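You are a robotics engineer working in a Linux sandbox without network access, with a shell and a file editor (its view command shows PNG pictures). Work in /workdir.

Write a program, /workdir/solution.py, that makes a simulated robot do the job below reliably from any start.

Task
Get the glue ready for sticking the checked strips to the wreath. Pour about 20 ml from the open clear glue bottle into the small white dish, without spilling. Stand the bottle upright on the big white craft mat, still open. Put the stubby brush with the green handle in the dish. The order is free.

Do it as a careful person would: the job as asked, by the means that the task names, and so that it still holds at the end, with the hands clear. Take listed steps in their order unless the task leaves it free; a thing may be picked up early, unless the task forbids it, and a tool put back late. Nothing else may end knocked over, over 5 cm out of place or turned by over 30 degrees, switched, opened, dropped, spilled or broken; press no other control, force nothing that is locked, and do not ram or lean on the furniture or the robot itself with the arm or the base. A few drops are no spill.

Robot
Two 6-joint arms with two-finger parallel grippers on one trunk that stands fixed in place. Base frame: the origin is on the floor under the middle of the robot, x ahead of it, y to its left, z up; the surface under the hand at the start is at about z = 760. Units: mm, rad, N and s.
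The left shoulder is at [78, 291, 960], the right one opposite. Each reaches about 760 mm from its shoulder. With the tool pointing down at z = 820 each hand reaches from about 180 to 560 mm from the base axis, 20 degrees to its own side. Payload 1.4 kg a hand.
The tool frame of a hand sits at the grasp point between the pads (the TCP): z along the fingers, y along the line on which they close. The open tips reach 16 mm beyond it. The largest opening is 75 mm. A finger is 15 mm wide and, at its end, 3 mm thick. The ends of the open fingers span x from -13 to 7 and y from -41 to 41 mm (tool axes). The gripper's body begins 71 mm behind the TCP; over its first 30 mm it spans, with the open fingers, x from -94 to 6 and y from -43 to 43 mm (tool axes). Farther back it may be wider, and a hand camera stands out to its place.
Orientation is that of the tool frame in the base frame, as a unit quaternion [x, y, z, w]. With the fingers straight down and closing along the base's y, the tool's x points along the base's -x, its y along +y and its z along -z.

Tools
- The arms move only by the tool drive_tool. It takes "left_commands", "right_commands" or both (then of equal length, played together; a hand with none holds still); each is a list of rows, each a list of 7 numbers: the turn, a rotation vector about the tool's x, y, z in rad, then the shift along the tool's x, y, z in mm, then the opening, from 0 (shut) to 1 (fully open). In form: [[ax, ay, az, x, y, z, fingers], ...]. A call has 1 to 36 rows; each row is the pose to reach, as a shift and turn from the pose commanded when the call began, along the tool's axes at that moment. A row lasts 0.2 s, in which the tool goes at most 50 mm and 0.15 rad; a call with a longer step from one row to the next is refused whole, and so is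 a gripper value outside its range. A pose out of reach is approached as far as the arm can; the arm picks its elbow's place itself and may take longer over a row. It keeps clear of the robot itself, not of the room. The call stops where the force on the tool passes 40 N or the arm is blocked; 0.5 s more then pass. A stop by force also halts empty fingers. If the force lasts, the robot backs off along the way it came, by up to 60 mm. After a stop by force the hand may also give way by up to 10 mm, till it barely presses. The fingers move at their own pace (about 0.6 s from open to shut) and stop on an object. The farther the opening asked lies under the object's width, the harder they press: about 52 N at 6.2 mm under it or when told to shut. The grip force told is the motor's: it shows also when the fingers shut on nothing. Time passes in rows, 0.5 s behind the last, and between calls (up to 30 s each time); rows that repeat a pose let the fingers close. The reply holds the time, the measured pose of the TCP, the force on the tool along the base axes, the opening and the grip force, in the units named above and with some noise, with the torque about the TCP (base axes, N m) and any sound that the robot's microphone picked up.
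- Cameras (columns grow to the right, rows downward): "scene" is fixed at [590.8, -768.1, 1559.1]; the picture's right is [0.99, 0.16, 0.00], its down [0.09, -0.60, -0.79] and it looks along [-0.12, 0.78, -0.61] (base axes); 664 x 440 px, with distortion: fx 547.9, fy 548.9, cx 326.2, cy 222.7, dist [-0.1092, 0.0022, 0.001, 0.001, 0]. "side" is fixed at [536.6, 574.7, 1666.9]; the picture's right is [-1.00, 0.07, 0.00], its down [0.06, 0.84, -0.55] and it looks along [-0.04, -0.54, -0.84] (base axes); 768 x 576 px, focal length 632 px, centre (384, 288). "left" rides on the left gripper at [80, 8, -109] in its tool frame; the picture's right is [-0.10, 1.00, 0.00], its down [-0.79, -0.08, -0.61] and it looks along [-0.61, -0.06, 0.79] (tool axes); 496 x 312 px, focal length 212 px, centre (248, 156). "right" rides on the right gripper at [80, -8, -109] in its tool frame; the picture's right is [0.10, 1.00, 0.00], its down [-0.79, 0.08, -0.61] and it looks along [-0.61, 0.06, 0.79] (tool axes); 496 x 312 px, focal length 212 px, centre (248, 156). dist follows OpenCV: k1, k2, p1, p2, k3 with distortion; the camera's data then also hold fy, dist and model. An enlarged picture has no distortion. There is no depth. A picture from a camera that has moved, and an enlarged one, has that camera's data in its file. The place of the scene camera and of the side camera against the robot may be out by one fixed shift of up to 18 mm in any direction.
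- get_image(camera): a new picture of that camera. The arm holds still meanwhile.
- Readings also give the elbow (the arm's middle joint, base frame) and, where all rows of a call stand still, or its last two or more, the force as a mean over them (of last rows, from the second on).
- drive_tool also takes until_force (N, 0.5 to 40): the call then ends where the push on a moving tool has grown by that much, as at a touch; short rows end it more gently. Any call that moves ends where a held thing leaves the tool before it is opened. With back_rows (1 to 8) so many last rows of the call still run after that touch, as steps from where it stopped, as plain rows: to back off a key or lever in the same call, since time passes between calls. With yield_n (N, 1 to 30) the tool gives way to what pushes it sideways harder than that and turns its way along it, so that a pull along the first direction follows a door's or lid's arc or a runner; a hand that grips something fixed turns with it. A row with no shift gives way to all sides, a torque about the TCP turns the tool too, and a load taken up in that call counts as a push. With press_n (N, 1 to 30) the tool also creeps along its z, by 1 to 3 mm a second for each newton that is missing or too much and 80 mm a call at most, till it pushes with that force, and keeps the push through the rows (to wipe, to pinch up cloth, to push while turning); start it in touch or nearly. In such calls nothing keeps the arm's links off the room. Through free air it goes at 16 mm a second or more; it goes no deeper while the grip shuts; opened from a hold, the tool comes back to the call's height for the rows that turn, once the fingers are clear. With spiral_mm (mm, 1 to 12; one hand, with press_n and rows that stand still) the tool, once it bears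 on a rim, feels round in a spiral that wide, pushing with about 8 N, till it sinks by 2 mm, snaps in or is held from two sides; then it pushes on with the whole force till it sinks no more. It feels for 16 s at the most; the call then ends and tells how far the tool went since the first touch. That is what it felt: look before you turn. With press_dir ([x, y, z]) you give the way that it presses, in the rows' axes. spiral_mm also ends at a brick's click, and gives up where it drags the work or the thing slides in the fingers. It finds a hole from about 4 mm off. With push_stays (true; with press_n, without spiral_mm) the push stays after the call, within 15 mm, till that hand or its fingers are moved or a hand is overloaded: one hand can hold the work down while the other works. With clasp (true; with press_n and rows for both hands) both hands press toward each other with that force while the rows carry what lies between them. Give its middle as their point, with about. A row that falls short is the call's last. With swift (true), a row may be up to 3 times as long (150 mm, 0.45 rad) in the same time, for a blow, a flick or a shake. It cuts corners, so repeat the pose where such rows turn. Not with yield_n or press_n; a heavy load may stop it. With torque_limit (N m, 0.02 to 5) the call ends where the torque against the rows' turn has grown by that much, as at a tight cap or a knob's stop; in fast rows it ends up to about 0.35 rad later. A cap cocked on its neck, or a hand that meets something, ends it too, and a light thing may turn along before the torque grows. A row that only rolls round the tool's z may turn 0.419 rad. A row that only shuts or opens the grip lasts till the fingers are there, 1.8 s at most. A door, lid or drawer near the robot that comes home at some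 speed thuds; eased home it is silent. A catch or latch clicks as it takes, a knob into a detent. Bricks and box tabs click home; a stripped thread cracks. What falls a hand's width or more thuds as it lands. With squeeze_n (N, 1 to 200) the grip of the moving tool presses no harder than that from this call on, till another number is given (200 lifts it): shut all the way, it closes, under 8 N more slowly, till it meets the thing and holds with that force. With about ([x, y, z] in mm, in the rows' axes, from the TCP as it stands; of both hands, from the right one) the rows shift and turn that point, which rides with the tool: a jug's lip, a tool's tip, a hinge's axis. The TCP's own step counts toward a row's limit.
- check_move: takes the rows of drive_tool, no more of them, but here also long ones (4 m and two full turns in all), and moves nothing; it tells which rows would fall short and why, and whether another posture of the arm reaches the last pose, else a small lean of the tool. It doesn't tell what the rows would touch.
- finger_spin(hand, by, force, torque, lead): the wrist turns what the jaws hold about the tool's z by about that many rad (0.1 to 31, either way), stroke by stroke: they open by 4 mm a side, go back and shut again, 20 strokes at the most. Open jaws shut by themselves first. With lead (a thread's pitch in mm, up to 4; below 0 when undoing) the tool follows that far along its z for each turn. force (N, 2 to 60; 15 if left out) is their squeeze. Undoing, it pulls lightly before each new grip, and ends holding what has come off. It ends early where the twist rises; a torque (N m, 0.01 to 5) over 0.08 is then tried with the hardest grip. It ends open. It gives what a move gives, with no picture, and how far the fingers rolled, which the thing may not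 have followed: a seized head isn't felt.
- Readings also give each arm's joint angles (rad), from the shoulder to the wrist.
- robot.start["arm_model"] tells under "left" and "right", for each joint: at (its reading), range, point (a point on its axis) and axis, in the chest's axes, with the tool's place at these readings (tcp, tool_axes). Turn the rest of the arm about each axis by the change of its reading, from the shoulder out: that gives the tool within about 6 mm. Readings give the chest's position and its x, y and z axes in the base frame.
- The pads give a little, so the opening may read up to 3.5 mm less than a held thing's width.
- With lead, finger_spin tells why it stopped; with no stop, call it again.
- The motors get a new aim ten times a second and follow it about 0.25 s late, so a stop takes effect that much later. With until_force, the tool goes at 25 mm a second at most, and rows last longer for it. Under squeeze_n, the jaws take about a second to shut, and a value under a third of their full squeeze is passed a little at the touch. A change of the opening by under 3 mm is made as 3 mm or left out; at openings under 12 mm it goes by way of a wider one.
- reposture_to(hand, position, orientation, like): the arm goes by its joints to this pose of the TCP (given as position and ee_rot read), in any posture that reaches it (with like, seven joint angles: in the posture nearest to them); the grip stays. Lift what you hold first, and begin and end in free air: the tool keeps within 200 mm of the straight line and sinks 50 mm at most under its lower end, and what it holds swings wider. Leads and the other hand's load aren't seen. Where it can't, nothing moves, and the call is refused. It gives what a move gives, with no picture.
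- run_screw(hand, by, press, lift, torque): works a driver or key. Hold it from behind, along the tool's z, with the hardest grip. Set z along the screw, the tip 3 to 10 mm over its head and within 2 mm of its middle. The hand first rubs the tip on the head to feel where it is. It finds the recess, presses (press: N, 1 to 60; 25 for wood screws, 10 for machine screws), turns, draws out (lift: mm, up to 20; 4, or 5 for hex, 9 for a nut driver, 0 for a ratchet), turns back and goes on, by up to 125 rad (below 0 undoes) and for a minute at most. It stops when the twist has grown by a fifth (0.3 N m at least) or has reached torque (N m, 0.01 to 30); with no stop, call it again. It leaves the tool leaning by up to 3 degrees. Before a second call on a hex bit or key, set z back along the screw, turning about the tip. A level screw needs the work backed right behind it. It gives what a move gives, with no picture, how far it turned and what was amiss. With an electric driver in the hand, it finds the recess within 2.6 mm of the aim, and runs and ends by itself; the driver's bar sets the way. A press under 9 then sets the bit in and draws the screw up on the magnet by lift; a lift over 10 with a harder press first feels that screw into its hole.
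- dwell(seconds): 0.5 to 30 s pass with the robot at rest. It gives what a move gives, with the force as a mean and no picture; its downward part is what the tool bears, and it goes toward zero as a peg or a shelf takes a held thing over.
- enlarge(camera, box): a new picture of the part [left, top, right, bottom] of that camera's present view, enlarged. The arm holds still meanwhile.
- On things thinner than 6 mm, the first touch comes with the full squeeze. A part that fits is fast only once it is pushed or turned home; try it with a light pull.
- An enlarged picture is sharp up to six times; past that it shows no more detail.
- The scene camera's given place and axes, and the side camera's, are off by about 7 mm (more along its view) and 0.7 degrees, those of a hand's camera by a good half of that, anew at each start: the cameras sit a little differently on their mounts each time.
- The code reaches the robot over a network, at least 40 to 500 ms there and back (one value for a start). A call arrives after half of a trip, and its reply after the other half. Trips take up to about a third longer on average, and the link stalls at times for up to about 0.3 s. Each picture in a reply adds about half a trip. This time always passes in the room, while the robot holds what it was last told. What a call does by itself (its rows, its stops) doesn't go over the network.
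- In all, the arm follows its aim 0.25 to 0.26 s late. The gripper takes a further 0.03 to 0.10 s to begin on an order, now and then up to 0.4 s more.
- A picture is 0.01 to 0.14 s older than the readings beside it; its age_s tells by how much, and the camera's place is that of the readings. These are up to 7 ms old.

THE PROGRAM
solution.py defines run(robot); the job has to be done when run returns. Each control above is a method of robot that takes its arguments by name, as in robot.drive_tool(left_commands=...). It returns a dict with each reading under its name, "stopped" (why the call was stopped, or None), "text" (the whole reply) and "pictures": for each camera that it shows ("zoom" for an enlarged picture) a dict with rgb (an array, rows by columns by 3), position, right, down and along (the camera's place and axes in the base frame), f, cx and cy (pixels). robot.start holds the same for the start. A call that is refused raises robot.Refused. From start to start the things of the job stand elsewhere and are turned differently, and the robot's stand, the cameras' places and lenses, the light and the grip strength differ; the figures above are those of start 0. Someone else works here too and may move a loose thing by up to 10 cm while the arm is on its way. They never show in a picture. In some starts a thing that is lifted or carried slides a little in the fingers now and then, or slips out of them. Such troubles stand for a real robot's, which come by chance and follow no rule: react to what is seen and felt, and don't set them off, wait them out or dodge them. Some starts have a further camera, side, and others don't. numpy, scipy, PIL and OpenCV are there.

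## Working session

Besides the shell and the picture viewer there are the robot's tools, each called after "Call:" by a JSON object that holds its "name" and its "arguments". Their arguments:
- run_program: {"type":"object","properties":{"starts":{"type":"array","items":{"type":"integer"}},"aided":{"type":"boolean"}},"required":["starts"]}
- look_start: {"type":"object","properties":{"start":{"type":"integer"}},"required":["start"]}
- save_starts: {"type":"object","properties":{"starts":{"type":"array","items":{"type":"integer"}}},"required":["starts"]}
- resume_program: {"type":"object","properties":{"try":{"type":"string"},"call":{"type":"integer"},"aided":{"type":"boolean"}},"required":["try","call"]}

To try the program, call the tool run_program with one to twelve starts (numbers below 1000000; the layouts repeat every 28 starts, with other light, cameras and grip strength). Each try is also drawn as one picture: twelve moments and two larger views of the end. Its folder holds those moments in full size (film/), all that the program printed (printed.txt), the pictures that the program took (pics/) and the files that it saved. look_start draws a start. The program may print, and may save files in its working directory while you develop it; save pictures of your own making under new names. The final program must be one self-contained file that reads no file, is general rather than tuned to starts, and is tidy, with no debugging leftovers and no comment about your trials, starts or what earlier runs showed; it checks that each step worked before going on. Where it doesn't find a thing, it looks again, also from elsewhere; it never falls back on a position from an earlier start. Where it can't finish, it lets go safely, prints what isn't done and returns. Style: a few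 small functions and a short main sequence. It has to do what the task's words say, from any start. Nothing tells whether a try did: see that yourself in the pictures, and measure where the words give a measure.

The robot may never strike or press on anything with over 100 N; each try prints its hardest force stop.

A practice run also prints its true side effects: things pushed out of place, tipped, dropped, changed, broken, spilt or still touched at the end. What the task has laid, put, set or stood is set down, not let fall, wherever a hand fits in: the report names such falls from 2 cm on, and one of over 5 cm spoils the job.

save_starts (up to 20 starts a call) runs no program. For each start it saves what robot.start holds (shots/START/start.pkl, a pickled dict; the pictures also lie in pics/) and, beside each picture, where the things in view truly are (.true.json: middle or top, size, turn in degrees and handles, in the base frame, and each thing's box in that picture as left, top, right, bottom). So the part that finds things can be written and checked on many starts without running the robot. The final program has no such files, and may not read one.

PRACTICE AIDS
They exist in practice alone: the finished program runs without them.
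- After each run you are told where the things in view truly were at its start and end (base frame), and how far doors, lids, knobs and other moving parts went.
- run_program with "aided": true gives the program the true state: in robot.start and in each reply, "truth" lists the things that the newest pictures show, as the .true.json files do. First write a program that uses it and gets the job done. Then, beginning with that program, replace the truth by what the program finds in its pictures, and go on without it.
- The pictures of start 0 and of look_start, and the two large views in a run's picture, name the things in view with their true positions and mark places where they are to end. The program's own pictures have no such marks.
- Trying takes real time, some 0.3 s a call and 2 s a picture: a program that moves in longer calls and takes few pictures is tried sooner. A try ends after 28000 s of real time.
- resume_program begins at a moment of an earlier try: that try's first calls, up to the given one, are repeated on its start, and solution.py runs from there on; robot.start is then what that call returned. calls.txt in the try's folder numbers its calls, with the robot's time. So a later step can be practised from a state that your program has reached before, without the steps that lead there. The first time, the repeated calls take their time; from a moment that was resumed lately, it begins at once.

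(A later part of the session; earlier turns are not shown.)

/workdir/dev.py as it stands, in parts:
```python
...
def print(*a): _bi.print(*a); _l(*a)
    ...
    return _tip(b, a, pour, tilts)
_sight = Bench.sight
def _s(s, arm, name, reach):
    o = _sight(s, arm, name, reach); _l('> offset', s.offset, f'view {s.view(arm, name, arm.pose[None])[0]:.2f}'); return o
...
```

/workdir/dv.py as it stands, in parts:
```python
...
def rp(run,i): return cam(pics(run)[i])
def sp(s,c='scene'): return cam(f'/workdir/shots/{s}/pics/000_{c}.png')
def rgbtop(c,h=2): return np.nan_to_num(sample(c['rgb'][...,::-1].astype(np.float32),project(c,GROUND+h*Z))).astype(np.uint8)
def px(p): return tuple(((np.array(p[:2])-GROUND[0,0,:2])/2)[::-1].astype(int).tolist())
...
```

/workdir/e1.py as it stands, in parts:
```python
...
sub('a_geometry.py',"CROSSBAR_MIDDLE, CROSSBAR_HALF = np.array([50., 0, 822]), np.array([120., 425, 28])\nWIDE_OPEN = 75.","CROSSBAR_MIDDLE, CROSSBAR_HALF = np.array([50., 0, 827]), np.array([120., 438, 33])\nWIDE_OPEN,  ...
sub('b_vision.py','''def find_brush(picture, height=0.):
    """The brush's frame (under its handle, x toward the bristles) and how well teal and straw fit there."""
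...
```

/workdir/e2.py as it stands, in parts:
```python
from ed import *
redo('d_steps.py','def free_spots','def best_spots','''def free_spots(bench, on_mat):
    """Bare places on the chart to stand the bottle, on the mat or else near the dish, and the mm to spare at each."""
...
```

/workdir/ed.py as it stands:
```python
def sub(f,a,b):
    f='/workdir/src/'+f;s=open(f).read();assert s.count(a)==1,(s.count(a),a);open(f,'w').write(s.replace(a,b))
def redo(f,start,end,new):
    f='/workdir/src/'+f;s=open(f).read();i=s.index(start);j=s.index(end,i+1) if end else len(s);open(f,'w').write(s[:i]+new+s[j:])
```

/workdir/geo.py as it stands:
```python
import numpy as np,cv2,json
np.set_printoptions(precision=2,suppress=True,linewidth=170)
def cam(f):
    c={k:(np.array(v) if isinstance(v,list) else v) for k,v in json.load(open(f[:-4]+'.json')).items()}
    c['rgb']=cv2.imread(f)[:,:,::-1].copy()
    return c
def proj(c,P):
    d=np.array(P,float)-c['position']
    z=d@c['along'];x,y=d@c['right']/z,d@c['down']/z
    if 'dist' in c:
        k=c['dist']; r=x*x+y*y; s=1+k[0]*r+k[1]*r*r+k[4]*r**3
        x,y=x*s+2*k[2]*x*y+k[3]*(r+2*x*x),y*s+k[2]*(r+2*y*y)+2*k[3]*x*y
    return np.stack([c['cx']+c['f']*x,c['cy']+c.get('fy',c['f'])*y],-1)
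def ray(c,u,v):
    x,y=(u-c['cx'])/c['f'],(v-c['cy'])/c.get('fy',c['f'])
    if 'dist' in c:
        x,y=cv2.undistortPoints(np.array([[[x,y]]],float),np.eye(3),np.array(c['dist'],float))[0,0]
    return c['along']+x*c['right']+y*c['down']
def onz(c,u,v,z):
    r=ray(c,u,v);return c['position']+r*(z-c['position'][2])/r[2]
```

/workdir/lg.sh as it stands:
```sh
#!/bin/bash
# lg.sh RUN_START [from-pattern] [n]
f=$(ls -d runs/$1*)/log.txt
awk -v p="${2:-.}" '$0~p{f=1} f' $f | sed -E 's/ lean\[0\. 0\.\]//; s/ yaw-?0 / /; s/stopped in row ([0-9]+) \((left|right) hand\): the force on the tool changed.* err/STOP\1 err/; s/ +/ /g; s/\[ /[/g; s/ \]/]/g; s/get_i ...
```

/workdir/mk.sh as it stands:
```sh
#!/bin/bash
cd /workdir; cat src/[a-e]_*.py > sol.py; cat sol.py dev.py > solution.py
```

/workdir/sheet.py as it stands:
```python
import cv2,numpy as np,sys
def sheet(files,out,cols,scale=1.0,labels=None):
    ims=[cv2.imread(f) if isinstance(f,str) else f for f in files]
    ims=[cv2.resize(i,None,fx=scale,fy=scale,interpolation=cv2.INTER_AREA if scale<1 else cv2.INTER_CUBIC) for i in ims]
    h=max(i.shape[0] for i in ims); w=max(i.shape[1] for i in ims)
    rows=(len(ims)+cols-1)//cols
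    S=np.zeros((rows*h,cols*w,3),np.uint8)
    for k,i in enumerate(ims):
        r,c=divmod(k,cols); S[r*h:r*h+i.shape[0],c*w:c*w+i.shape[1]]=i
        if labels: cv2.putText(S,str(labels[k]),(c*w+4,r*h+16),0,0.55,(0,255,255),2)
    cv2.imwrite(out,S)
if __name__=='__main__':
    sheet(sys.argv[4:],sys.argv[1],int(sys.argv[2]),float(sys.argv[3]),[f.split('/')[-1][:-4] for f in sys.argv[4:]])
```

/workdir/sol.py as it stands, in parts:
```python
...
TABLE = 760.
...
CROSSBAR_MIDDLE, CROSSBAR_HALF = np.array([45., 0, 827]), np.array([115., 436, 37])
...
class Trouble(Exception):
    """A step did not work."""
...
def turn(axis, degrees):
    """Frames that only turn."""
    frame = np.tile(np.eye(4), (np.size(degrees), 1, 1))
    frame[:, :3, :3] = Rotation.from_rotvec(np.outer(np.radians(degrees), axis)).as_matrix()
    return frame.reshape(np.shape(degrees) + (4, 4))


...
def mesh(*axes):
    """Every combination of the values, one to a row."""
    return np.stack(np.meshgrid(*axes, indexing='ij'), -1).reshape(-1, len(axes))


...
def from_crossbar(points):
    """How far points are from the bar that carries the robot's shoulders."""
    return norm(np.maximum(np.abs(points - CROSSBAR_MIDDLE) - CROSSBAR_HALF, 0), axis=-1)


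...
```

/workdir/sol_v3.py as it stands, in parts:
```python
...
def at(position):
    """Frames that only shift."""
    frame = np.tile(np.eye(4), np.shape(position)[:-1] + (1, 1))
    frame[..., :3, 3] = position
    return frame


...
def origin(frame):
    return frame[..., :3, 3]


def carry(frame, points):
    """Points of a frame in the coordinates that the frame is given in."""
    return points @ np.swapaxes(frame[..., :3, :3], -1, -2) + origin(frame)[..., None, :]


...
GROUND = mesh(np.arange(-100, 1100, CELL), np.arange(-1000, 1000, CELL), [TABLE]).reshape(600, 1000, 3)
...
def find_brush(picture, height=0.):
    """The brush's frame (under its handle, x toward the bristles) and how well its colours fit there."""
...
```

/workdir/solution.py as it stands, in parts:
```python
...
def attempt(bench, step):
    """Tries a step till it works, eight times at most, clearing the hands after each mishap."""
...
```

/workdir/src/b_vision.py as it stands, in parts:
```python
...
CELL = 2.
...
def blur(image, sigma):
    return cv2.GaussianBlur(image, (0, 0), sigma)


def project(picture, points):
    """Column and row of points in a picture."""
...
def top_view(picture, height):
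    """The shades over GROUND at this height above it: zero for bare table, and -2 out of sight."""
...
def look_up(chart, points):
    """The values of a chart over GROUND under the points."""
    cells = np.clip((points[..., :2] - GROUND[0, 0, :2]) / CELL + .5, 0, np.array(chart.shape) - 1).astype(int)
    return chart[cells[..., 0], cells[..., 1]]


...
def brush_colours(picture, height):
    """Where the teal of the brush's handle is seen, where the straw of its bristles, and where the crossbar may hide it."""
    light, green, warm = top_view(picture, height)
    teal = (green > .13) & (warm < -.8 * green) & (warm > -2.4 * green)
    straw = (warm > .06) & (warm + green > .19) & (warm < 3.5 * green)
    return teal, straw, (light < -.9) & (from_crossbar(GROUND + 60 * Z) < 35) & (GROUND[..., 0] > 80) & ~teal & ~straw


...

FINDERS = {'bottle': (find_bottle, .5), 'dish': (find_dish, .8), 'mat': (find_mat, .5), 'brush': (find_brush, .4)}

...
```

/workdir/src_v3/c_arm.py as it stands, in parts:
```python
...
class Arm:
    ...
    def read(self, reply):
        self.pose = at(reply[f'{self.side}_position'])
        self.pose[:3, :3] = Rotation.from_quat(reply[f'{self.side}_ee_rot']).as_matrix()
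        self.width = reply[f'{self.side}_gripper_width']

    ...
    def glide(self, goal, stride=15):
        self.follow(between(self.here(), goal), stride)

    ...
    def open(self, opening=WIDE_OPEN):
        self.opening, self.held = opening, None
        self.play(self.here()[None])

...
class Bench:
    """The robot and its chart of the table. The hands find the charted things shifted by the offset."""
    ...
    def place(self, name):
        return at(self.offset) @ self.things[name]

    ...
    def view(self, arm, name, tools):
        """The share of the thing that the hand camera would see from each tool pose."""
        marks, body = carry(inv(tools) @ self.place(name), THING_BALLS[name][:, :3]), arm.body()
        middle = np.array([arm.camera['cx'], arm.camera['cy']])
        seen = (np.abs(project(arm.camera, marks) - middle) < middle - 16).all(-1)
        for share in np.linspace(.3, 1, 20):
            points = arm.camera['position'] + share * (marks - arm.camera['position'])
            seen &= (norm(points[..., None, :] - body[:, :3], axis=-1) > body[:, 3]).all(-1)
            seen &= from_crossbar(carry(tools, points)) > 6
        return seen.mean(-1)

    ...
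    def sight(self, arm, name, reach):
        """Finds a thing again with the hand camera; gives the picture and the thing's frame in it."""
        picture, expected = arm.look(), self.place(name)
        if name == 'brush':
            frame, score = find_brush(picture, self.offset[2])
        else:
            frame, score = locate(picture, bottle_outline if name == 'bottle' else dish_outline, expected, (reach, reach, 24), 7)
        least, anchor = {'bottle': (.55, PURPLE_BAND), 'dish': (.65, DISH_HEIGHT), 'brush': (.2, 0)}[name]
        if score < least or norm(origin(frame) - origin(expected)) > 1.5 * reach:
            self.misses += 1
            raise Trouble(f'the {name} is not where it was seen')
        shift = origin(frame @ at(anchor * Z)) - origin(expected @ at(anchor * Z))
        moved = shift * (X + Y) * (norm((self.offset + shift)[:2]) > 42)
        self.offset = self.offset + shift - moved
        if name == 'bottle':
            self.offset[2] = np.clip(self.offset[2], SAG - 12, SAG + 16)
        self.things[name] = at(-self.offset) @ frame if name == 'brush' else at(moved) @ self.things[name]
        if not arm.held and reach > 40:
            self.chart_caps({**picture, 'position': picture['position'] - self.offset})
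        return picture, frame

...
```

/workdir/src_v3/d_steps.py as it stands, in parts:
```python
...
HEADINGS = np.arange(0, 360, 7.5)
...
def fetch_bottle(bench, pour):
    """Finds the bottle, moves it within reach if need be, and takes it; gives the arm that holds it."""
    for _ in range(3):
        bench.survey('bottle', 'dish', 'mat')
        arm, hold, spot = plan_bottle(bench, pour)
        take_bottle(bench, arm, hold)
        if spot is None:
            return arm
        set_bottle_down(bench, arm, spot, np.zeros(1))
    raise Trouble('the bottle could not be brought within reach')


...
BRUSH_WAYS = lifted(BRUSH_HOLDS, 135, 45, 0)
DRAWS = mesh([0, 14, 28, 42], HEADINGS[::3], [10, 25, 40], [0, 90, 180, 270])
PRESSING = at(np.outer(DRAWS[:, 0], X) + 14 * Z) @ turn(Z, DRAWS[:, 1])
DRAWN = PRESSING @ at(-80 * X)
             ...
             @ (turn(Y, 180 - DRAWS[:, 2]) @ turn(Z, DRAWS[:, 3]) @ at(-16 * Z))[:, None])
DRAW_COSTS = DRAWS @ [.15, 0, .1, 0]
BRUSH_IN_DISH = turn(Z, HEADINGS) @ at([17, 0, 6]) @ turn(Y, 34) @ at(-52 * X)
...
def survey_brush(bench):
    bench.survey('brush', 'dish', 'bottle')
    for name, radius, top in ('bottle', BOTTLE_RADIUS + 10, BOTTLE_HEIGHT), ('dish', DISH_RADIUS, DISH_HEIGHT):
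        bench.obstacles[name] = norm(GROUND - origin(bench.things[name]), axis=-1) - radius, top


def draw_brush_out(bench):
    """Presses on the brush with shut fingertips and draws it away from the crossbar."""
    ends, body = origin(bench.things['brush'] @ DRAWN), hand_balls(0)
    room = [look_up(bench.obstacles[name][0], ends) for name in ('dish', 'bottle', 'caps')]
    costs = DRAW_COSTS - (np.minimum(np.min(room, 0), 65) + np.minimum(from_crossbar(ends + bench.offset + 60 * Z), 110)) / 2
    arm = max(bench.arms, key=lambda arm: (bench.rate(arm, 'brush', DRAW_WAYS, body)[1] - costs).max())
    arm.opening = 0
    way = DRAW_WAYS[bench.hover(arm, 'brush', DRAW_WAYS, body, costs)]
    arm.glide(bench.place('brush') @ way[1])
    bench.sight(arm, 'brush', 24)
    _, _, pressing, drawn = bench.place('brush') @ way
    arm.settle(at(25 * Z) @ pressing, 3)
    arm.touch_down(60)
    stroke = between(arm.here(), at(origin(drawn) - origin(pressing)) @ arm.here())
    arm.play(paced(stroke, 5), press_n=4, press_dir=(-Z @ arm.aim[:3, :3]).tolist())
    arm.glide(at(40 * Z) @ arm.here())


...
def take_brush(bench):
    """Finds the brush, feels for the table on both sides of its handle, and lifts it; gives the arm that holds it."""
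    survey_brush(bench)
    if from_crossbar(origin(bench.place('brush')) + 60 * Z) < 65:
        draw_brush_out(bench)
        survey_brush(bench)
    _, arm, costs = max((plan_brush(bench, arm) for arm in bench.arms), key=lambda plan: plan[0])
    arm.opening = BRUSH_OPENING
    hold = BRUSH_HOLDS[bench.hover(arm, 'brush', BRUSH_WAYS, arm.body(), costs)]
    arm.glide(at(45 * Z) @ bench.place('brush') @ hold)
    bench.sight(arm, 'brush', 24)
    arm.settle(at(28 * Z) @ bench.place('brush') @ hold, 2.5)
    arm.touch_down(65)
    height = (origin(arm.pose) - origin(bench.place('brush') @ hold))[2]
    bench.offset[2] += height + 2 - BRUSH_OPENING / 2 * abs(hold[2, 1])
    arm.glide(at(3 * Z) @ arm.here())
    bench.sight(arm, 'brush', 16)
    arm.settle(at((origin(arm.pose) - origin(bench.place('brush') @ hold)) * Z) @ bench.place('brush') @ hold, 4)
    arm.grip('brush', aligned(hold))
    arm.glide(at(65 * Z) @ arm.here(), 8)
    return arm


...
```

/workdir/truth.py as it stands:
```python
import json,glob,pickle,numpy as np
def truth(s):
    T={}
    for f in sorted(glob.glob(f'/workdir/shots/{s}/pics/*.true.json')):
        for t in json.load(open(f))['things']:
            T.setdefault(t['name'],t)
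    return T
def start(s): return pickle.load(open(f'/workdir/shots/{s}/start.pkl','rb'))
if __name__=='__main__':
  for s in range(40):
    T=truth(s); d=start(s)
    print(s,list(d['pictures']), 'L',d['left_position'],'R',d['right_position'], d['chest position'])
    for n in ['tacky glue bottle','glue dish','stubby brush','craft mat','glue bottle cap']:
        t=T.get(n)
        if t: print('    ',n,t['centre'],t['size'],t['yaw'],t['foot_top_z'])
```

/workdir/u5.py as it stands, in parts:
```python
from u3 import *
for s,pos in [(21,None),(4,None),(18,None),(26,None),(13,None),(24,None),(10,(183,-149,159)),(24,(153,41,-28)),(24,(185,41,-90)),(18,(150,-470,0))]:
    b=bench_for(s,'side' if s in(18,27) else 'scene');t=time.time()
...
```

```bash
cd /workdir && cat > y8.py <<'E'
from dv import *
import sol_v3 as O
ims=[]
for a in sys.argv[1:]:
    run,cs=a.split(':')
    for c in cs.split(','):
        pic=rp(run,int(c));t=time.time();F,sc=find_brush(pic,6*(pic['f']<300));t=time.time()-t;G,so=O.find_brush(pic,6*(pic['f']<300))
        im=rgbtop(pic,7+6*(pic['f']<300));u,v=px(origin(F));h=40
        im=cv2.resize(cv2.copyMakeBorder(im,h,h,h,h,0)[v:v+2*h,u:u+2*h],None,fx=3,fy=3,interpolation=cv2.INTER_CUBIC)
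        im=np.clip(im*1.4,0,255).astype(np.uint8)
        P=carry(F,np.array([[-19,-14,0],[53,-15,0],[53,15,0],[-19,14,0],[0,0,0]]))
        q=(((P[:,:2]-GROUND[0,0,:2])/2)[:,::-1]-[u,v]+h+.5)*3
        cv2.polylines(im,[q.astype(np.int32)],True,(0,0,255));cv2.putText(im,f'{run[9:]}:{c} {sc:.2f} old {so:.2f} {t:.1f}s',(2,14),0,.45,(0,255,255),1);cv2.putText(im,f'{origin(F@at(17*X))[:2].round()}',(2,232),0,.45,(0,255,255),1);ims.append(im)
while len(ims)%6: ims.append(ims[0]*0)
cv2.imwrite('v/a.png',np.vstack([np.hstack(ims[i:i+6]) for i in range(0,len(ims),6)]))
E
python y8.py 015_start26:65,74,75,78,86,92,102,109 014_start24:614,617,618,622,631,642,649,654 015_start21:100,107
```

```text
Traceback (most recent call last):
  File "/workdir/y8.py", line 7, in <module>
    pic=rp(run,int(c));t=time.time();F,sc=find_brush(pic,6*(pic['f']<300));t=time.time()-t;G,so=O.find_brush(pic,6*(pic['f']<300))
                                          ~~~~~~~~~~^^^^^^^^^^^^^^^^^^^^^^
  File "/workdir/sol.py", line 345, in find_brush
    fits = (look_up(chart, carry(frames, plan)) * weights).sum((1, 2))
            ~~~~~~~^^^^^^^^^^^^^^^^^^^^^^^^^^^^
  File "/workdir/sol.py", line 275, in look_up
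    cells = np.clip((points[..., :2] - GROUND[0, 0, :2]) / CELL + .5, 0, np.array(chart.shape) - 1).astype(int)
            ~~~~~~~^^^^^^^^^^^^^^^^^^^^^^^^^^^^^^^^^^^^^^^^^^^^^^^^^^^^^^^^^^^^^^^^^^^^^^^^^^^^^^^^
ValueError: operands could not be broadcast together with shapes (91,264,2) () (3,) 
```

```bash
cd /workdir && python - <<'E'
from ed import *
sub('b_vision.py','np.array(chart.shape) - 1','np.array(chart.shape[:2]) - 1')
E
./mk.sh; python y8.py 015_start26:65,74,75,78,86,92,102,109 014_start24:614,617,618,622,631,642,649,654 015_start21:100,107 & python y7.py; wait
```

```text
53.12754511833191
true 80 [0.42 0.81 0.91 0.94 1.  ] yaw err [ 1.    2.84 15.6 ] vs old [0.91 2.25 3.84]
false [0.44 0.44 0.44 0.45 0.45 0.45 0.45 0.47]
(18, 'scene') [0.51 0.05 4.1  9.8  2.12 0.37]
(30, 'scene') [ 0.42  0.   13.56 -8.     nan  0.39]
(34, 'scene') [  0.8    1.01  24.88 -15.6    1.08   0.36]
```

View /workdir/v/a.png

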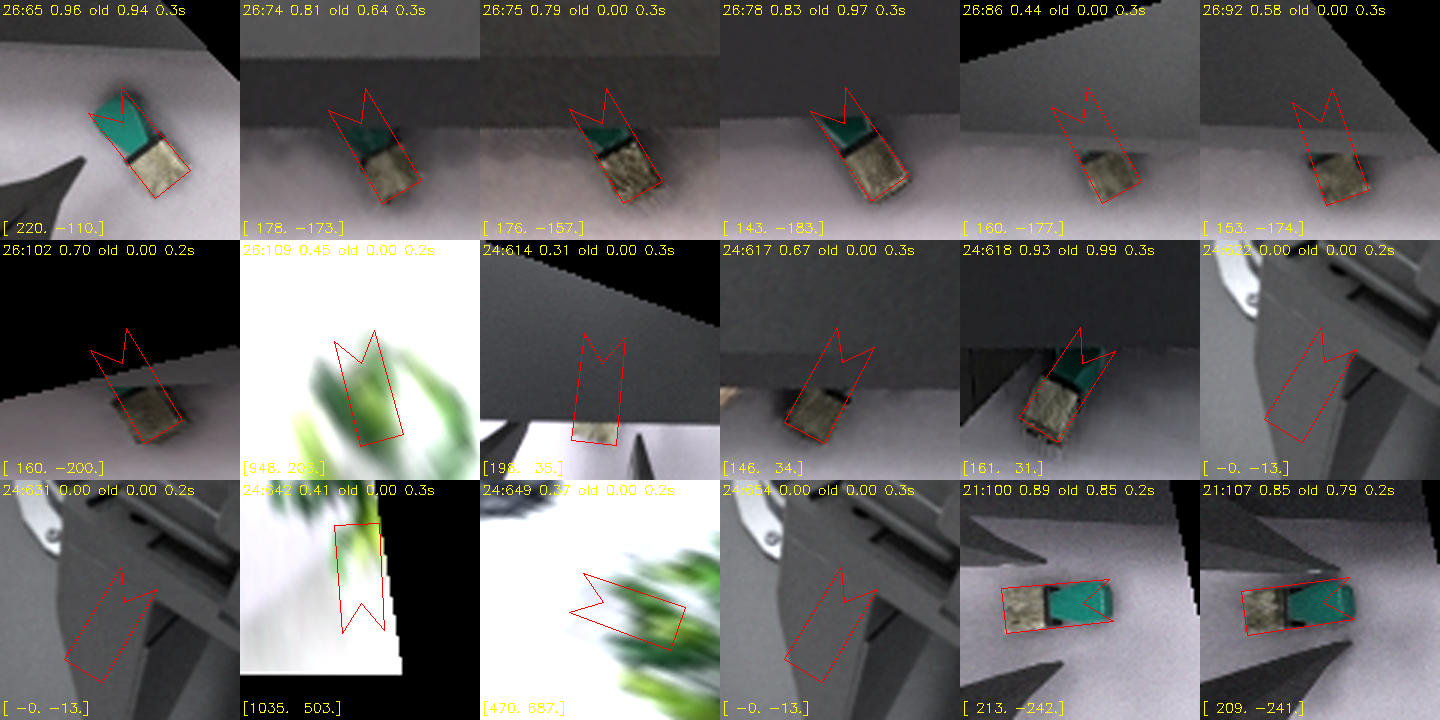

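```bash
cd /workdir && python - <<'E'
from ed import *
redo('b_vision.py','def brush_colours','def find_bottle','''def brush_colours(picture, height):
    """Where the teal of the brush's handle is seen, and where the straw of its bristles."""
    _, green, warm = top_view(picture, height)
    return (green > .13) & (warm < -.8 * green) & (warm > -2.4 * green), (warm > .06) & (warm + green > .19) & (warm < 3.5 * green)


def behind_crossbar(eye, points):
    """Whether the crossbar comes between the eye and the points."""
    levels = CROSSBAR_MIDDLE[2] + CROSSBAR_HALF[2] * np.array([-1, 0, 1])
    passing = [points + (eye - points) * (level - points[..., 2:]) / (eye - points)[..., 2:] for level in levels]
    return from_crossbar(np.array(passing)).min(0) < 8


def find_brush(picture, height=0.):
    """The brush's frame (under its handle, x toward the bristles) and how well its colours fit there."""
    teal, straw = brush_colours(picture, height + 7)
    hidden = .3 * (behind_crossbar(picture['position'], GROUND) & (GROUND[..., 0] > 80))
    chart = blur(np.dstack([np.maximum(teal, hidden), np.maximum(straw, hidden), teal | straw]), 1.2)
    plan = mesh(np.arange(-25, 60, 4), np.arange(-22, 23, 4), [0])
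    along, across = plan[:, 0], np.abs(plan[:, 1])
    parts = np.c_[(np.abs(along) < 20) & (across < 15 - .2 * np.abs(along)), (np.abs(along - 39) < 15) & (across < 15),
                  (np.abs(along - 17) > 40) | (across > 20)]
    frames = [at([0, 0, TABLE])[None]]
    for colour, middle in (teal, 0), (straw, 39):
        blobs = ndimage.label(colour)[0]
        for blob in np.flatnonzero(np.abs(np.bincount(blobs.ravel()) * CELL ** 2 - 1300) < 1100):
            frames.append(at(GROUND[blobs == blob].mean(0)) @ turn(Z, np.arange(0, 360, 8)) @ at(-middle * X))
    frames, nudges = np.vstack(frames), mesh(*[np.arange(-3, 4)] * 3)
    for step in 3, 1.5, .7, 0:
        handle, bristles, outside = (look_up(chart, carry(frames, plan)) * parts / parts.sum(0)).sum(1).T
        fits = .55 * (handle + np.minimum(bristles, 4 * handle)) - outside
        best = frames[fits.argmax()]
        frames = best @ at(step * nudges * (X + Y) + 17 * X) @ turn(Z, 2 * step * nudges[:, 2]) @ at(-17 * X)
    return at(height * Z) @ best, fits.max()


''')
E
./mk.sh; python y8.py 015_start26:65,74,75,78,86,92,102,109 014_start24:614,617,618,622,631,642,649,654 015_start21:100,107 & python y7.py; wait
```

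```text
101.96487355232239
true 79 [0.51 0.82 0.91 0.94 1.  ] yaw err [ 1.   2.8 15.6] vs old [0.91 2.25 3.84]
false [0.41 0.41 0.42 0.43 0.43 0.43 0.44 0.46]
(18, 'scene') [0.51 0.05 4.1  9.8  2.12 0.28]
(30, 'scene') [   0.34    0.    292.7  -173.6      nan    0.34]
(34, 'scene') [  0.8    1.01  24.88 -15.6    1.08   0.2 ]
```

```bash
cd /workdir && cat > y9.py <<'E'
from dv import *
def tb(s): 
    T=truth(s);b=T['stubby brush'] if isinstance(T,dict) else [t for t in T if t['name']=='stubby brush'][0];return b
R=[]
for s in range(int(sys.argv[1]),40,2):
    for c in 'scene','side':
        pic=sp(s,c);p=np.array(tb(s)['centre'])
        u,v=project(pic,p).astype(int);r=int(60*pic['f']/norm(p-pic['position']));pic['rgb']=pic['rgb'].copy()
        pic['rgb'][max(v-r,0):v+r,max(u-r,0):u+r]=0
        F,sc=find_brush(pic);R.append((sc,s,c,origin(F)[:2].round()))
for r in sorted(R,key=lambda r:-r[0])[:8]: print(f'{r[0]:.2f}',*r[1:])
E
python y9.py 0 > v/o0.txt & python y9.py 1; wait; cat v/o0.txt
```

```text
0.46 29 scene [117. 257.]
0.43 19 side [ 102. -366.]
0.43 3 scene [ 116. -235.]
0.41 23 scene [102. 547.]
0.38 27 scene [ 132. -492.]
0.36 31 side [132.  -2.]
0.35 3 side [ 116. -164.]
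0.34 19 scene [131.  -3.]
0.45 4 side [117. 552.]
0.42 22 side [118. 114.]
0.41 22 scene [  96. -404.]
0.41 0 side [ 100. -503.]
0.40 14 scene [127. 372.]
0.40 14 side [132. 294.]
0.34 30 scene [ 122. -374.]
0.33 38 side [ 95. 526.]
```

View /workdir/v/a.png

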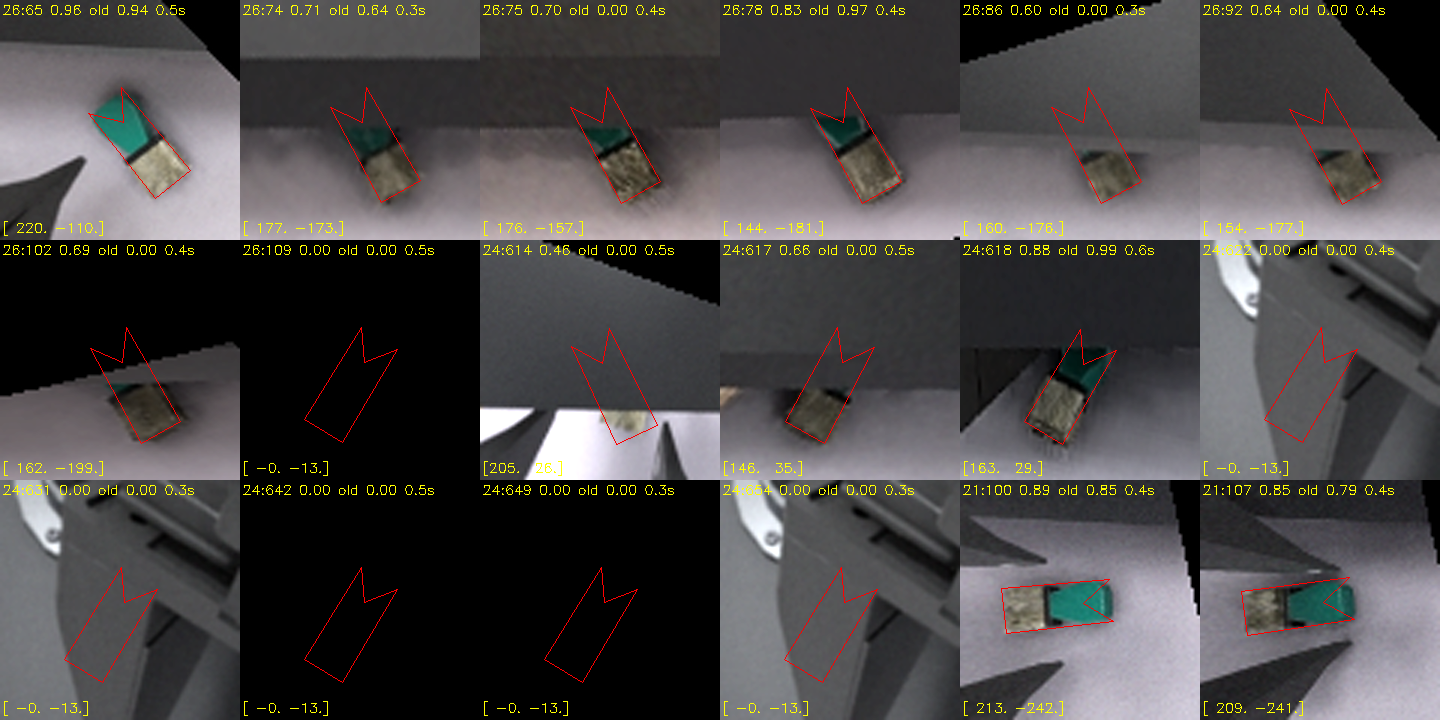

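```bash
cd /workdir && python - <<'E'
from ed import *
sub('b_vision.py',"'brush': (find_brush, .4)","'brush': (find_brush, .5)")
sub('c_arm.py',"'brush': (.2, 0)","'brush': (.45, 0)")
sub('c_arm.py',"""        for share in np.linspace(.3, 1, 20):
            points = arm.camera['position'] + share * (marks - arm.camera['position'])
""","""        for share in np.linspace(.2, 1, 20):
            points = arm.camera['position'] + share * (marks - arm.camera['position'])
""") if 0 else None
sub('d_steps.py',"DRAWS = mesh([0, 14, 28, 42], HEADINGS[::3], [10, 25, 40], [0, 90, 180, 270])\nPRESSING = at(np.outer(DRAWS[:, 0], X) + 14 * Z) @ turn(Z, DRAWS[:, 1])",
"DRAWS = mesh([-8, 4, 18, 32, 44], HEADINGS[::3], [10, 25, 40], [0, 90, 270])\nPRESSING = at(np.outer(DRAWS[:, 0], X) + 14 * Z) @ turn(Z, DRAWS[:, 1]) @ at(5 * X)")
sub('d_steps.py',"DRAW_COSTS = DRAWS @ [.15, 0, .1, 0]","DRAW_COSTS = np.abs(DRAWS - [4, 0, 0, 0]) @ [.15, 0, .1, 0]")
sub('d_steps.py',"""def draw_brush_out(bench):""","""def brush_room(bench):
    return from_crossbar(origin(bench.place('brush') @ at(17 * X)) + 60 * Z)


def draw_brush_out(bench):""")
sub('d_steps.py',"""    if from_crossbar(origin(bench.place('brush')) + 60 * Z) < 65:
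        draw_brush_out(bench)
        survey_brush(bench)
""","""    for _ in range(3):
        if brush_room(bench) < 65:
            draw_brush_out(bench)
            survey_brush(bench)
""")
sub('d_steps.py',"""    arm.glide(at(45 * Z) @ bench.place('brush') @ hold)
    bench.sight(arm, 'brush', 24)
""","""    if brush_room(bench) < 42:
        raise Trouble('the brush lies too near the crossbar')
    arm.glide(at(45 * Z) @ bench.place('brush') @ hold)
    bench.sight(arm, 'brush', 24)
""")
s=open('dev.py').read()
s=s.replace("_sight = Bench.sight\n","""_mg = measure_glue
def measure_glue(b, picture, dish):
    o = _mg(b, picture, dish)
    if o > 8:
        arm = next(a for a in b.arms if a.held); b.robot.dwell(seconds=5); p, d = b.sight(arm, 'dish', 24); _mg(b, p, d)
    return o
_sight = Bench.sight
""")
open('dev.py','w').write(s)
E
./mk.sh; python - <<'E'
s=open('/workdir/u5.py').read()
s=s.replace("(18,(150,-470,0))","(26,(157,-174,29)),(4,(170,-150,-94))")
open('/workdir/u5.py','w').write(s)
E
python u5.py
```

```text
21 [ 203. -234.] d43 | l 104 [  4 315  40   0] e16 v[0.7 1.  1. ] to[ 246 -176] r96 | r 118 [ 44 292  10 270] e22 v[1. 1. 1.] to[ 273 -237] r75 0.4s
4 [ 203. -130.] d43 | l 112 [  4 315  10 270] e19 v[1.  1.  0.3] to[257 -82] r151 | r 119 [ -8 270  25  90] e19 v[1. 1. 1.] to[ 278 -124] r159 0.4s
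18 [ 238. -404.] d78 | l 42 [-8 67 40 90] e-43 v[1.  0.7 0.3] to[ 248 -326] r140 | r 125 [  4   0  10 270] e24 v[1. 1. 1.] to[ 304 -379] r167 0.4s
26 [ 207. -116.] d47 | l 117 [  4 180  10 270] e22 v[1. 1. 1.] to[265 -63] r55 | r 121 [ 18 135  10  90] e21 v[1. 1. 1.] to[ 295 -108] r105 0.4s
13 [228. -46.] d68 | l 125 [  4  45  10 270] e24 v[1. 1. 1.] to[291 -13] r94 | r 125 [ 4  0 10 90] e24 v[1. 1. 1.] to[294 -70] r149 0.4s
24 [211.  19.] d51 | l 124 [  4 157  10  90] e22 v[1. 1. 1.] to[274 -26] r84 | r 124 [  4 157  10  90] e23 v[1. 1. 1.] to[274 -26] r84 0.4s
10 [ 200. -155.] d40 | l 111 [-8 67 40  0] e18 v[1. 1. 1.] to[ 258 -103] r117 | r 119 [-8 22 25 90] e18 v[1. 1. 1.] to[ 282 -156] r103 0.4s
24 [137.  49.] d0 | l 74 [ 44 225  40 270] e1 v[0.3 0.3 0.3] to[247  50] r127 | r 74 [ 44 202  25  90] e-2 v[0.3 0.3 0.3] to[250  21] r116 0.4s
24 [185.  59.] d25 | l 103 [ -8 247  25  90] e8 v[1. 1. 1.] to[254  38] r116 | r 103 [ -8 247  25  90] e8 v[1. 1. 1.] to[254  38] r116 0.4s
26 [ 141. -183.] d0 | l 75 [ 44 180  40   0] e-2 v[0.7 0.7 0.3] to[ 245 -124] r83 | r 81 [ 44 157  25  90] e1 v[0.7 0.7 0.7] to[ 254 -152] r55 0.4s
4 [ 171. -132.] d11 | l 85 [  4 292  40   0] e-4 v[1. 1. 1.] to[ 242 -112] r180 | r 87 [ -8 270  40  90] e-3 v[1. 1. 1.] to[ 246 -129] r188 0.4s
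```

```bash
cd /workdir && python - <<'E'
from ed import *
sub('d_steps.py',"mesh([-8, 4, 18, 32, 44], HEADINGS[::3], [10, 25, 40], [0, 90, 270])","mesh([-10, 4, 18, 32, 46], HEADINGS[::3], [10, 25, 38, 50], [0, 90, 270])")
E
cat > res.py <<'E'

_run0 = _run
def _run(spy):
    pics = {}
    for c in 'scene', 'left', 'right':
        r = spy.get_image(camera=c); pics.update(r['pictures'])
    spy.start = {**r, 'pictures': pics}
    bench = Bench(spy)
    for step in STEPS:
        if not attempt(bench, step): print('Not done:', step.__name__)
STEPS = put_brush, clear_hands
E
./mk.sh; cat res.py >> solution.py; python u5.py | tail -4
```

```text
24 [137.  49.] d0 | l 76 [ 46 225  38 270] e2 v[0.3 0.3 0.3] to[249  49] r126 | r 77 [ 46 202  25  90] e-0 v[0.3 0.3 0.3] to[252  20] r113 0.5s
24 [185.  59.] d25 | l 103 [-10 247  25  90] e8 v[1. 1. 1.] to[254  40] r116 | r 103 [-10 247  25  90] e8 v[1. 1. 1.] to[254  40] r116 0.5s
26 [ 141. -183.] d0 | l 83 [ 46 180  50   0] e5 v[0.3 1.  0.7] to[ 247 -123] r83 | r 83 [ 46 157  25  90] e3 v[0.7 0.7 0.7] to[ 256 -151] r56 0.5s
4 [ 171. -132.] d11 | l 83 [  4 292  38   0] e-6 v[1. 1. 1.] to[ 242 -112] r180 | r 87 [-10 270  38  90] e-3 v[1. 1. 1.] to[ 246 -127] r186 0.5s
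```

Call:
{"name": "resume_program", "arguments": {"try": "015_start26", "call": 74, "aided": true}}

```text
start 26: the program ran to its end; ended at 252 s after 4 calls; force stops 0; side effects: none; picture: runs/016_start26/film.png
truly, at the start (base frame, mm): tacky glue bottle middle [306.0, -24.0, 818.0], turned -105.0 degrees; glue dish middle [348.0, 143.0, 775.0], turned 91.0 degrees; craft mat middle [683.0, 102.0, 761.0], turned -90.0 degrees; stubby brush middle [220.0, -104.0, 767.0], turned 40.0 degrees; spring clamp middle [393.0, 255.0, 765.0], turned -75.0 degrees; fifth clamp jaw middle [405.0, 262.0, 765.0], turned to -0.0 degrees (shut 0.0, open 34.0); glue bottle cap middle [250.0, -230.0, 779.0], turned -90.0 degrees; spring clamp middle [413.0, 320.0, 765.0], turned -24.0 degrees; fourth clamp jaw middle [415.0, 333.0, 765.0], turned to -0.0 degrees (shut 0.0, open 34.0); spring clamp middle [406.0, 373.0, 765.0], turned 22.0 degrees; third clamp jaw middle [398.0, 384.0, 765.0], turned to -0.0 degrees (shut 0.0, open 34.0); spring clamp middle [412.0, 429.0, 765.0], turned -12.0 degrees; second clamp jaw middle [412.0, 443.0, 765.0], turned to -0.0 degrees (shut 0.0, open 34.0); glue stick middle [473.0, -298.0, 774.0], slid to 0.0 (shut 0.0, open 60.0); spring clamp middle [410.0, 478.0, 765.0], turned 10.0 degrees; first clamp jaw middle [404.0, 491.0, 765.0], turned to -0.0 degrees (shut 0.0, open 34.0)
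truly, at the end (base frame, mm): tacky glue bottle middle [553.0, -70.0, 820.0], turned 94.0 degrees; glue dish middle [348.0, 143.0, 775.0], turned 91.0 degrees; craft mat middle [683.0, 102.0, 761.0], turned -90.0 degrees; stubby brush middle [157.0, -174.0, 767.0], turned 29.0 degrees; glue bottle cap middle [250.0, -230.0, 779.0], turned -90.0 degrees
truly, parts that move: fifth clamp jaw turns from 0 (shut) to 34 (open) degrees: -0 at the start, -0 to -0 on the way, -0 at the end; fourth clamp jaw turns from 0 (shut) to 34 (open) degrees: -0 at the start, -0 to -0 on the way, -0 at the end; third clamp jaw turns from 0 (shut) to 34 (open) degrees: -0 at the start, -0 to -0 on the way, -0 at the end; second clamp jaw turns from 0 (shut) to 34 (open) degrees: -0 at the start, -0 to -0 on the way, -0 at the end; glue stick slides from 0 (shut) to 60 (open) mm: 0 at the start, 0 to 0 on the way, 0 at the end; first clamp jaw turns from 0 (shut) to 34 (open) degrees: -0 at the start, -0 to -0 on the way, -0 at the end; glue gun trigger turns from 0 (shut) to 17 (open) degrees: -0 at the start, -0 to -0 on the way, -0 at the end; glue gun switch slides from 0 (shut) to 6 (open) mm: -0 at the start, -0 to -0 on the way, -0 at the end
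Traceback (most recent call last):
  File "solution.py", line 1090, in run
    _run(spy)
    ~~~~^^^^^
  File "solution.py", line 1102, in _run
    bench = Bench(spy)
  File "solution.py", line 497, in __init__
    self.arms = [Arm(robot, side) for side in SHOULDERS]
                 ~~~^^^^^^^^^^^^^
  File "solution.py", line 407, in __init__
    self.read(robot.start)
    ~~~~~~~~~^^^^^^^^^^^^^
  File "solution.py", line 413, in read
    self.pose = at(reply[f'{self.side}_position'])
                   ~~~~~^^^^^^^^^^^^^^^^^^^^^^^^^
KeyError: 'left_position'
```

```bash
cd /workdir && sed -i "s/spy.start = {\*\*r, 'pictures': pics}/spy.start = {**spy.dwell(seconds=.5), 'pictures': pics}/" res.py && ./mk.sh; cat res.py >> solution.py; tail -12 solution.py
```

```text
    open('log.txt', 'w').write(_re.sub(r' +', ' ', ''.join(_log)).replace('[ ', '[').replace(' ]', ']').replace(' lean[0. 0.]', ''))

_run0 = _run
def _run(spy):
    pics = {}
    for c in 'scene', 'left', 'right':
        r = spy.get_image(camera=c); pics.update(r['pictures'])
    spy.start = {**spy.dwell(seconds=.5), 'pictures': pics}
    bench = Bench(spy)
    for step in STEPS:
        if not attempt(bench, step): print('Not done:', step.__name__)
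STEPS = put_brush, clear_hands
```

Call:
{"name": "resume_program", "arguments": {"try": "015_start26", "call": 74, "aided": true}}

```text
start 26: the program ran to its end; ended at 409 s after 66 calls; force stops 0; side effects: none; picture: runs/017_start26/film.png
truly, at the start (base frame, mm): tacky glue bottle middle [306.0, -24.0, 818.0], turned -105.0 degrees; glue dish middle [348.0, 143.0, 775.0], turned 91.0 degrees; craft mat middle [683.0, 102.0, 761.0], turned -90.0 degrees; stubby brush middle [220.0, -104.0, 767.0], turned 40.0 degrees; spring clamp middle [393.0, 255.0, 765.0], turned -75.0 degrees; fifth clamp jaw middle [405.0, 262.0, 765.0], turned to -0.0 degrees (shut 0.0, open 34.0); glue bottle cap middle [250.0, -230.0, 779.0], turned -90.0 degrees; spring clamp middle [413.0, 320.0, 765.0], turned -24.0 degrees; fourth clamp jaw middle [415.0, 333.0, 765.0], turned to -0.0 degrees (shut 0.0, open 34.0); spring clamp middle [406.0, 373.0, 765.0], turned 22.0 degrees; third clamp jaw middle [398.0, 384.0, 765.0], turned to -0.0 degrees (shut 0.0, open 34.0); spring clamp middle [412.0, 429.0, 765.0], turned -12.0 degrees; second clamp jaw middle [412.0, 443.0, 765.0], turned to -0.0 degrees (shut 0.0, open 34.0); glue stick middle [473.0, -298.0, 774.0], slid to 0.0 (shut 0.0, open 60.0); spring clamp middle [410.0, 478.0, 765.0], turned 10.0 degrees; first clamp jaw middle [404.0, 491.0, 765.0], turned to -0.0 degrees (shut 0.0, open 34.0)
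truly, at the end (base frame, mm): tacky glue bottle middle [553.0, -70.0, 820.0], turned 94.0 degrees; glue dish middle [348.0, 143.0, 775.0], turned 91.0 degrees; craft mat middle [683.0, 102.0, 761.0], turned -90.0 degrees; stubby brush middle [351.0, 151.0, 785.0], turned -112.0 degrees; glue bottle cap middle [250.0, -230.0, 779.0], turned -90.0 degrees
truly, parts that move: fifth clamp jaw turns from 0 (shut) to 34 (open) degrees: -0 at the start, -0 to -0 on the way, -0 at the end; fourth clamp jaw turns from 0 (shut) to 34 (open) degrees: -0 at the start, -0 to -0 on the way, -0 at the end; third clamp jaw turns from 0 (shut) to 34 (open) degrees: -0 at the start, -0 to -0 on the way, -0 at the end; second clamp jaw turns from 0 (shut) to 34 (open) degrees: -0 at the start, -0 to -0 on the way, -0 at the end; glue stick slides from 0 (shut) to 60 (open) mm: 0 at the start, 0 to 0 on the way, 0 at the end; first clamp jaw turns from 0 (shut) to 34 (open) degrees: -0 at the start, -0 to -0 on the way, -0 at the end; glue gun switch slides from 0 (shut) to 6 (open) mm: -0 at the start, -0 to -0 on the way, -0 at the end; glue gun trigger turns from 0 (shut) to 17 (open) degrees: -0 at the start, -0 to -0 on the way, -0 at the end
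```

```bash
cd /workdir && ./lg.sh 017_start26 "." 200 | grep -v "locate \(dish\|bottle\)" | grep -v "^[0-9]* \(scene\|side\|left\|right\)$" | sed -E 's/ press=\[[^]]*\]//' | head -62
```

```text
zoom tacky glue bottle
1 enlarge scene bottle[553 -70 820]/94/0 dish[348 143 775]/91/0 brush[157 -174 767]/29/0 cap[250 -230 779]/-90/0 mat[683 102 761]/-90/0
5 dwell None
> find_brush 0.71 [163.2 -181. 760.] yaw29
7 t263 r 19r [291 -462 1010] F [-3 -1 -1] w 0.0 err [2 0 0] 1.0d
8 t268 r 18r [246 -153 918] F [2 0 1] w 0.0 err [2 0 -1] 0.7d
> find_brush 0.82 [140.9 -177. 766.] yaw29
> offset [-22.3 4. 6.] view 0.67
> hover brush right 856 [46. 157.5 25. 90.] ease [21.6 12.1 2.1 44.2]
10 t271 r 7r [193 -154 840] F [2 1 1] w 0.0 err [0 0 0] 0.7d
> find_brush 0.81 [140.5 -179.2 766.] yaw29
> offset [-22.7 1.8 6.] view 0.67
12 t274 r 3r [183 -157 821] F [0 0 2] w 0.0 err [0 -1 1] 0.7d
13 t277 r 15r [182 -157 787] F [1 0 1] w 0.0 until=6 right LIMIT: row 11 (row 11: the arm would meet the robot's body; short by 5.0 mm and 0.0 rad) STOP11 err [-1 0 26] 0
14 t278 r 12r [181 -158 787] F [0 0 0] w 0.0 until=9 right LIMIT: row 4 (row 4: the arm would meet the robot's body; short by 5.0 mm and 0.0 rad) STOP4 err [-1 -1 45] 0.8
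15 t283 r 17r [246 -152 777] F [-5 -2 5] w 0.0 press=4 err [-15 -3 -10] 3.5d
16 t284 r 3r [259 -148 804] F [2 2 -3] w 0.0 err [13 4 -12] 0.8d
> draw_brush_out 
17 t287 r 12r [260 -146 938] F [-2 -3 -2] w 0.0 err [2 2 -2] 0.8d
18 t292 r 18r [279 -451 966] F [0 0 -1] w 0.0 err [3 1 8] 0.9d
19 t296 r 18r [-12 -515 976] F [-1 -3 2] w 0.0 err [0 -5 -1] 1.1d
20 scene brush[202 -168 767]/26/0
> find_brush 0.96 [205.5 -175.5 760.] yaw30
21 t307 r 17r [240 -138 918] F [-2 -2 -1] w 0.0 err [-3 1 -2] 0.9d
> find_brush 0.97 [183.5 -181.3 766.] yaw25
> offset [-21.9 -5.8 6.] view 1.00
> hover brush right 674 [32. 180. 10. 270.] ease [44.6 38.2 18.4 40.8]
23 t311 r 6r [222 -163 844] F [0 2 2] w 0.0 err [3 2 3] 1.0d
> find_brush 0.96 [183.9 -181.6 766.] yaw25
> offset [-21.5 -6.1 6.] view 1.00
25 t313 r 3r [212 -169 821] F [0 2 1] w 0.0 err [1 0 0] 0.9d
26 t316 r 15r [212 -169 788] F [0 0 0] w 0.0 until=6 STOP11 err [0 0 28] 1.0d
27 t318 r 12r [211 -169 789] F [3 1 -1] w 0.0 until=9 STOP3 err [-1 0 45] 0.8d
28 t322 r 16r [266 -141 785] F [-5 -2 5] w 0.0 press=4 err [-16 -6 -4] 3.1d
29 t323 r 3r [280 -135 814] F [-1 0 -3] w 0.0 err [14 6 -11] 0.7d
> draw_brush_out 
30 t326 r 11r [280 -134 940] F [-4 -1 -3] w 0.0 err [0 0 0] 0.5d
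31 t331 r 18r [-9 -512 979] F [1 -1 0] w 0.0 err [3 -2 2] 0.9d
32 scene brush[243 -146 767]/29/0
> find_brush 0.97 [246.8 -153.1 760.] yaw29
33 t342 l 18r [480 326 975] F [-8 -2 -3] w 49.9 err [-1 1 1] 0.7d
34 t346 l 17r [224 -161 922] F [-5 11 -3] w 49.9 err [3 0 2] 0.7d
> find_brush 0.97 [223. -151.2 766.] yaw29
> offset [-23.8 1.9 6.] view 1.00
> hover brush left 76 [0 0 100 0] ease [20.1 27.1 8.1]
36 t349 l 7r [218 -155 825] F [2 -3 2] w 49.9 err [-1 -1 -4] 0.5d
> find_brush 0.96 [229.4 -151.5 766.] yaw31
> offset [-17.4 1.6 6.] view 1.00
38 t352 l 2r [225 -155 819] F [-3 4 2] w 49.9 err [0 -1 7] 0.9d
39 t352 l 1r [226 -154 813] F [-1 1 3] w 49.9 err [0 -1 1] 0.8d
40 t355 l 17r [225 -154 784] F [0 2 1] w 49.9 until=6 STOP10 err [0 0 36] 0.5d
41 t358 l 12r [223 -152 783] F [-4 6 1] w 49.9 until=9 STOP8 err [-2 2 44] 0.5d
42 t359 l 1r [224 -152 783] F [2 -4 0] w 49.9 err [1 0 -3] 0.5d
> find_brush 0.96 [230.9 -151.6 766.6] yaw31
> offset [-15.9 1.4 6.6] view 1.00
44 t361 l 1r [226 -154 784] F [-2 4 0] w 49.9 err [-1 1 1] 0.5d
45 t363 l 1r [227 -155 788] F [-5 8 0] w 28.2 squee=25 err [1 -2 3] 0.3d
46 t366 l 9r [225 -152 839] F [1 0 -2] w 28.2 err [-1 4 -14] 1.4d
47 t371 l 20r [275 -70 913] F [-1 1 -1] w 28.2 err [0 -5 4] 0.7d
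48 t376 l 20r [343 114 897] F [-1 0 1] w 28.2 err [3 -2 7] 1.7d
49 left brush[345 105 876]/-107/36
> offset [-22.8 -3.3 8.7] view 0.50
```

```bash
cd /workdir && ./mk.sh
```

```text
(no output)
```

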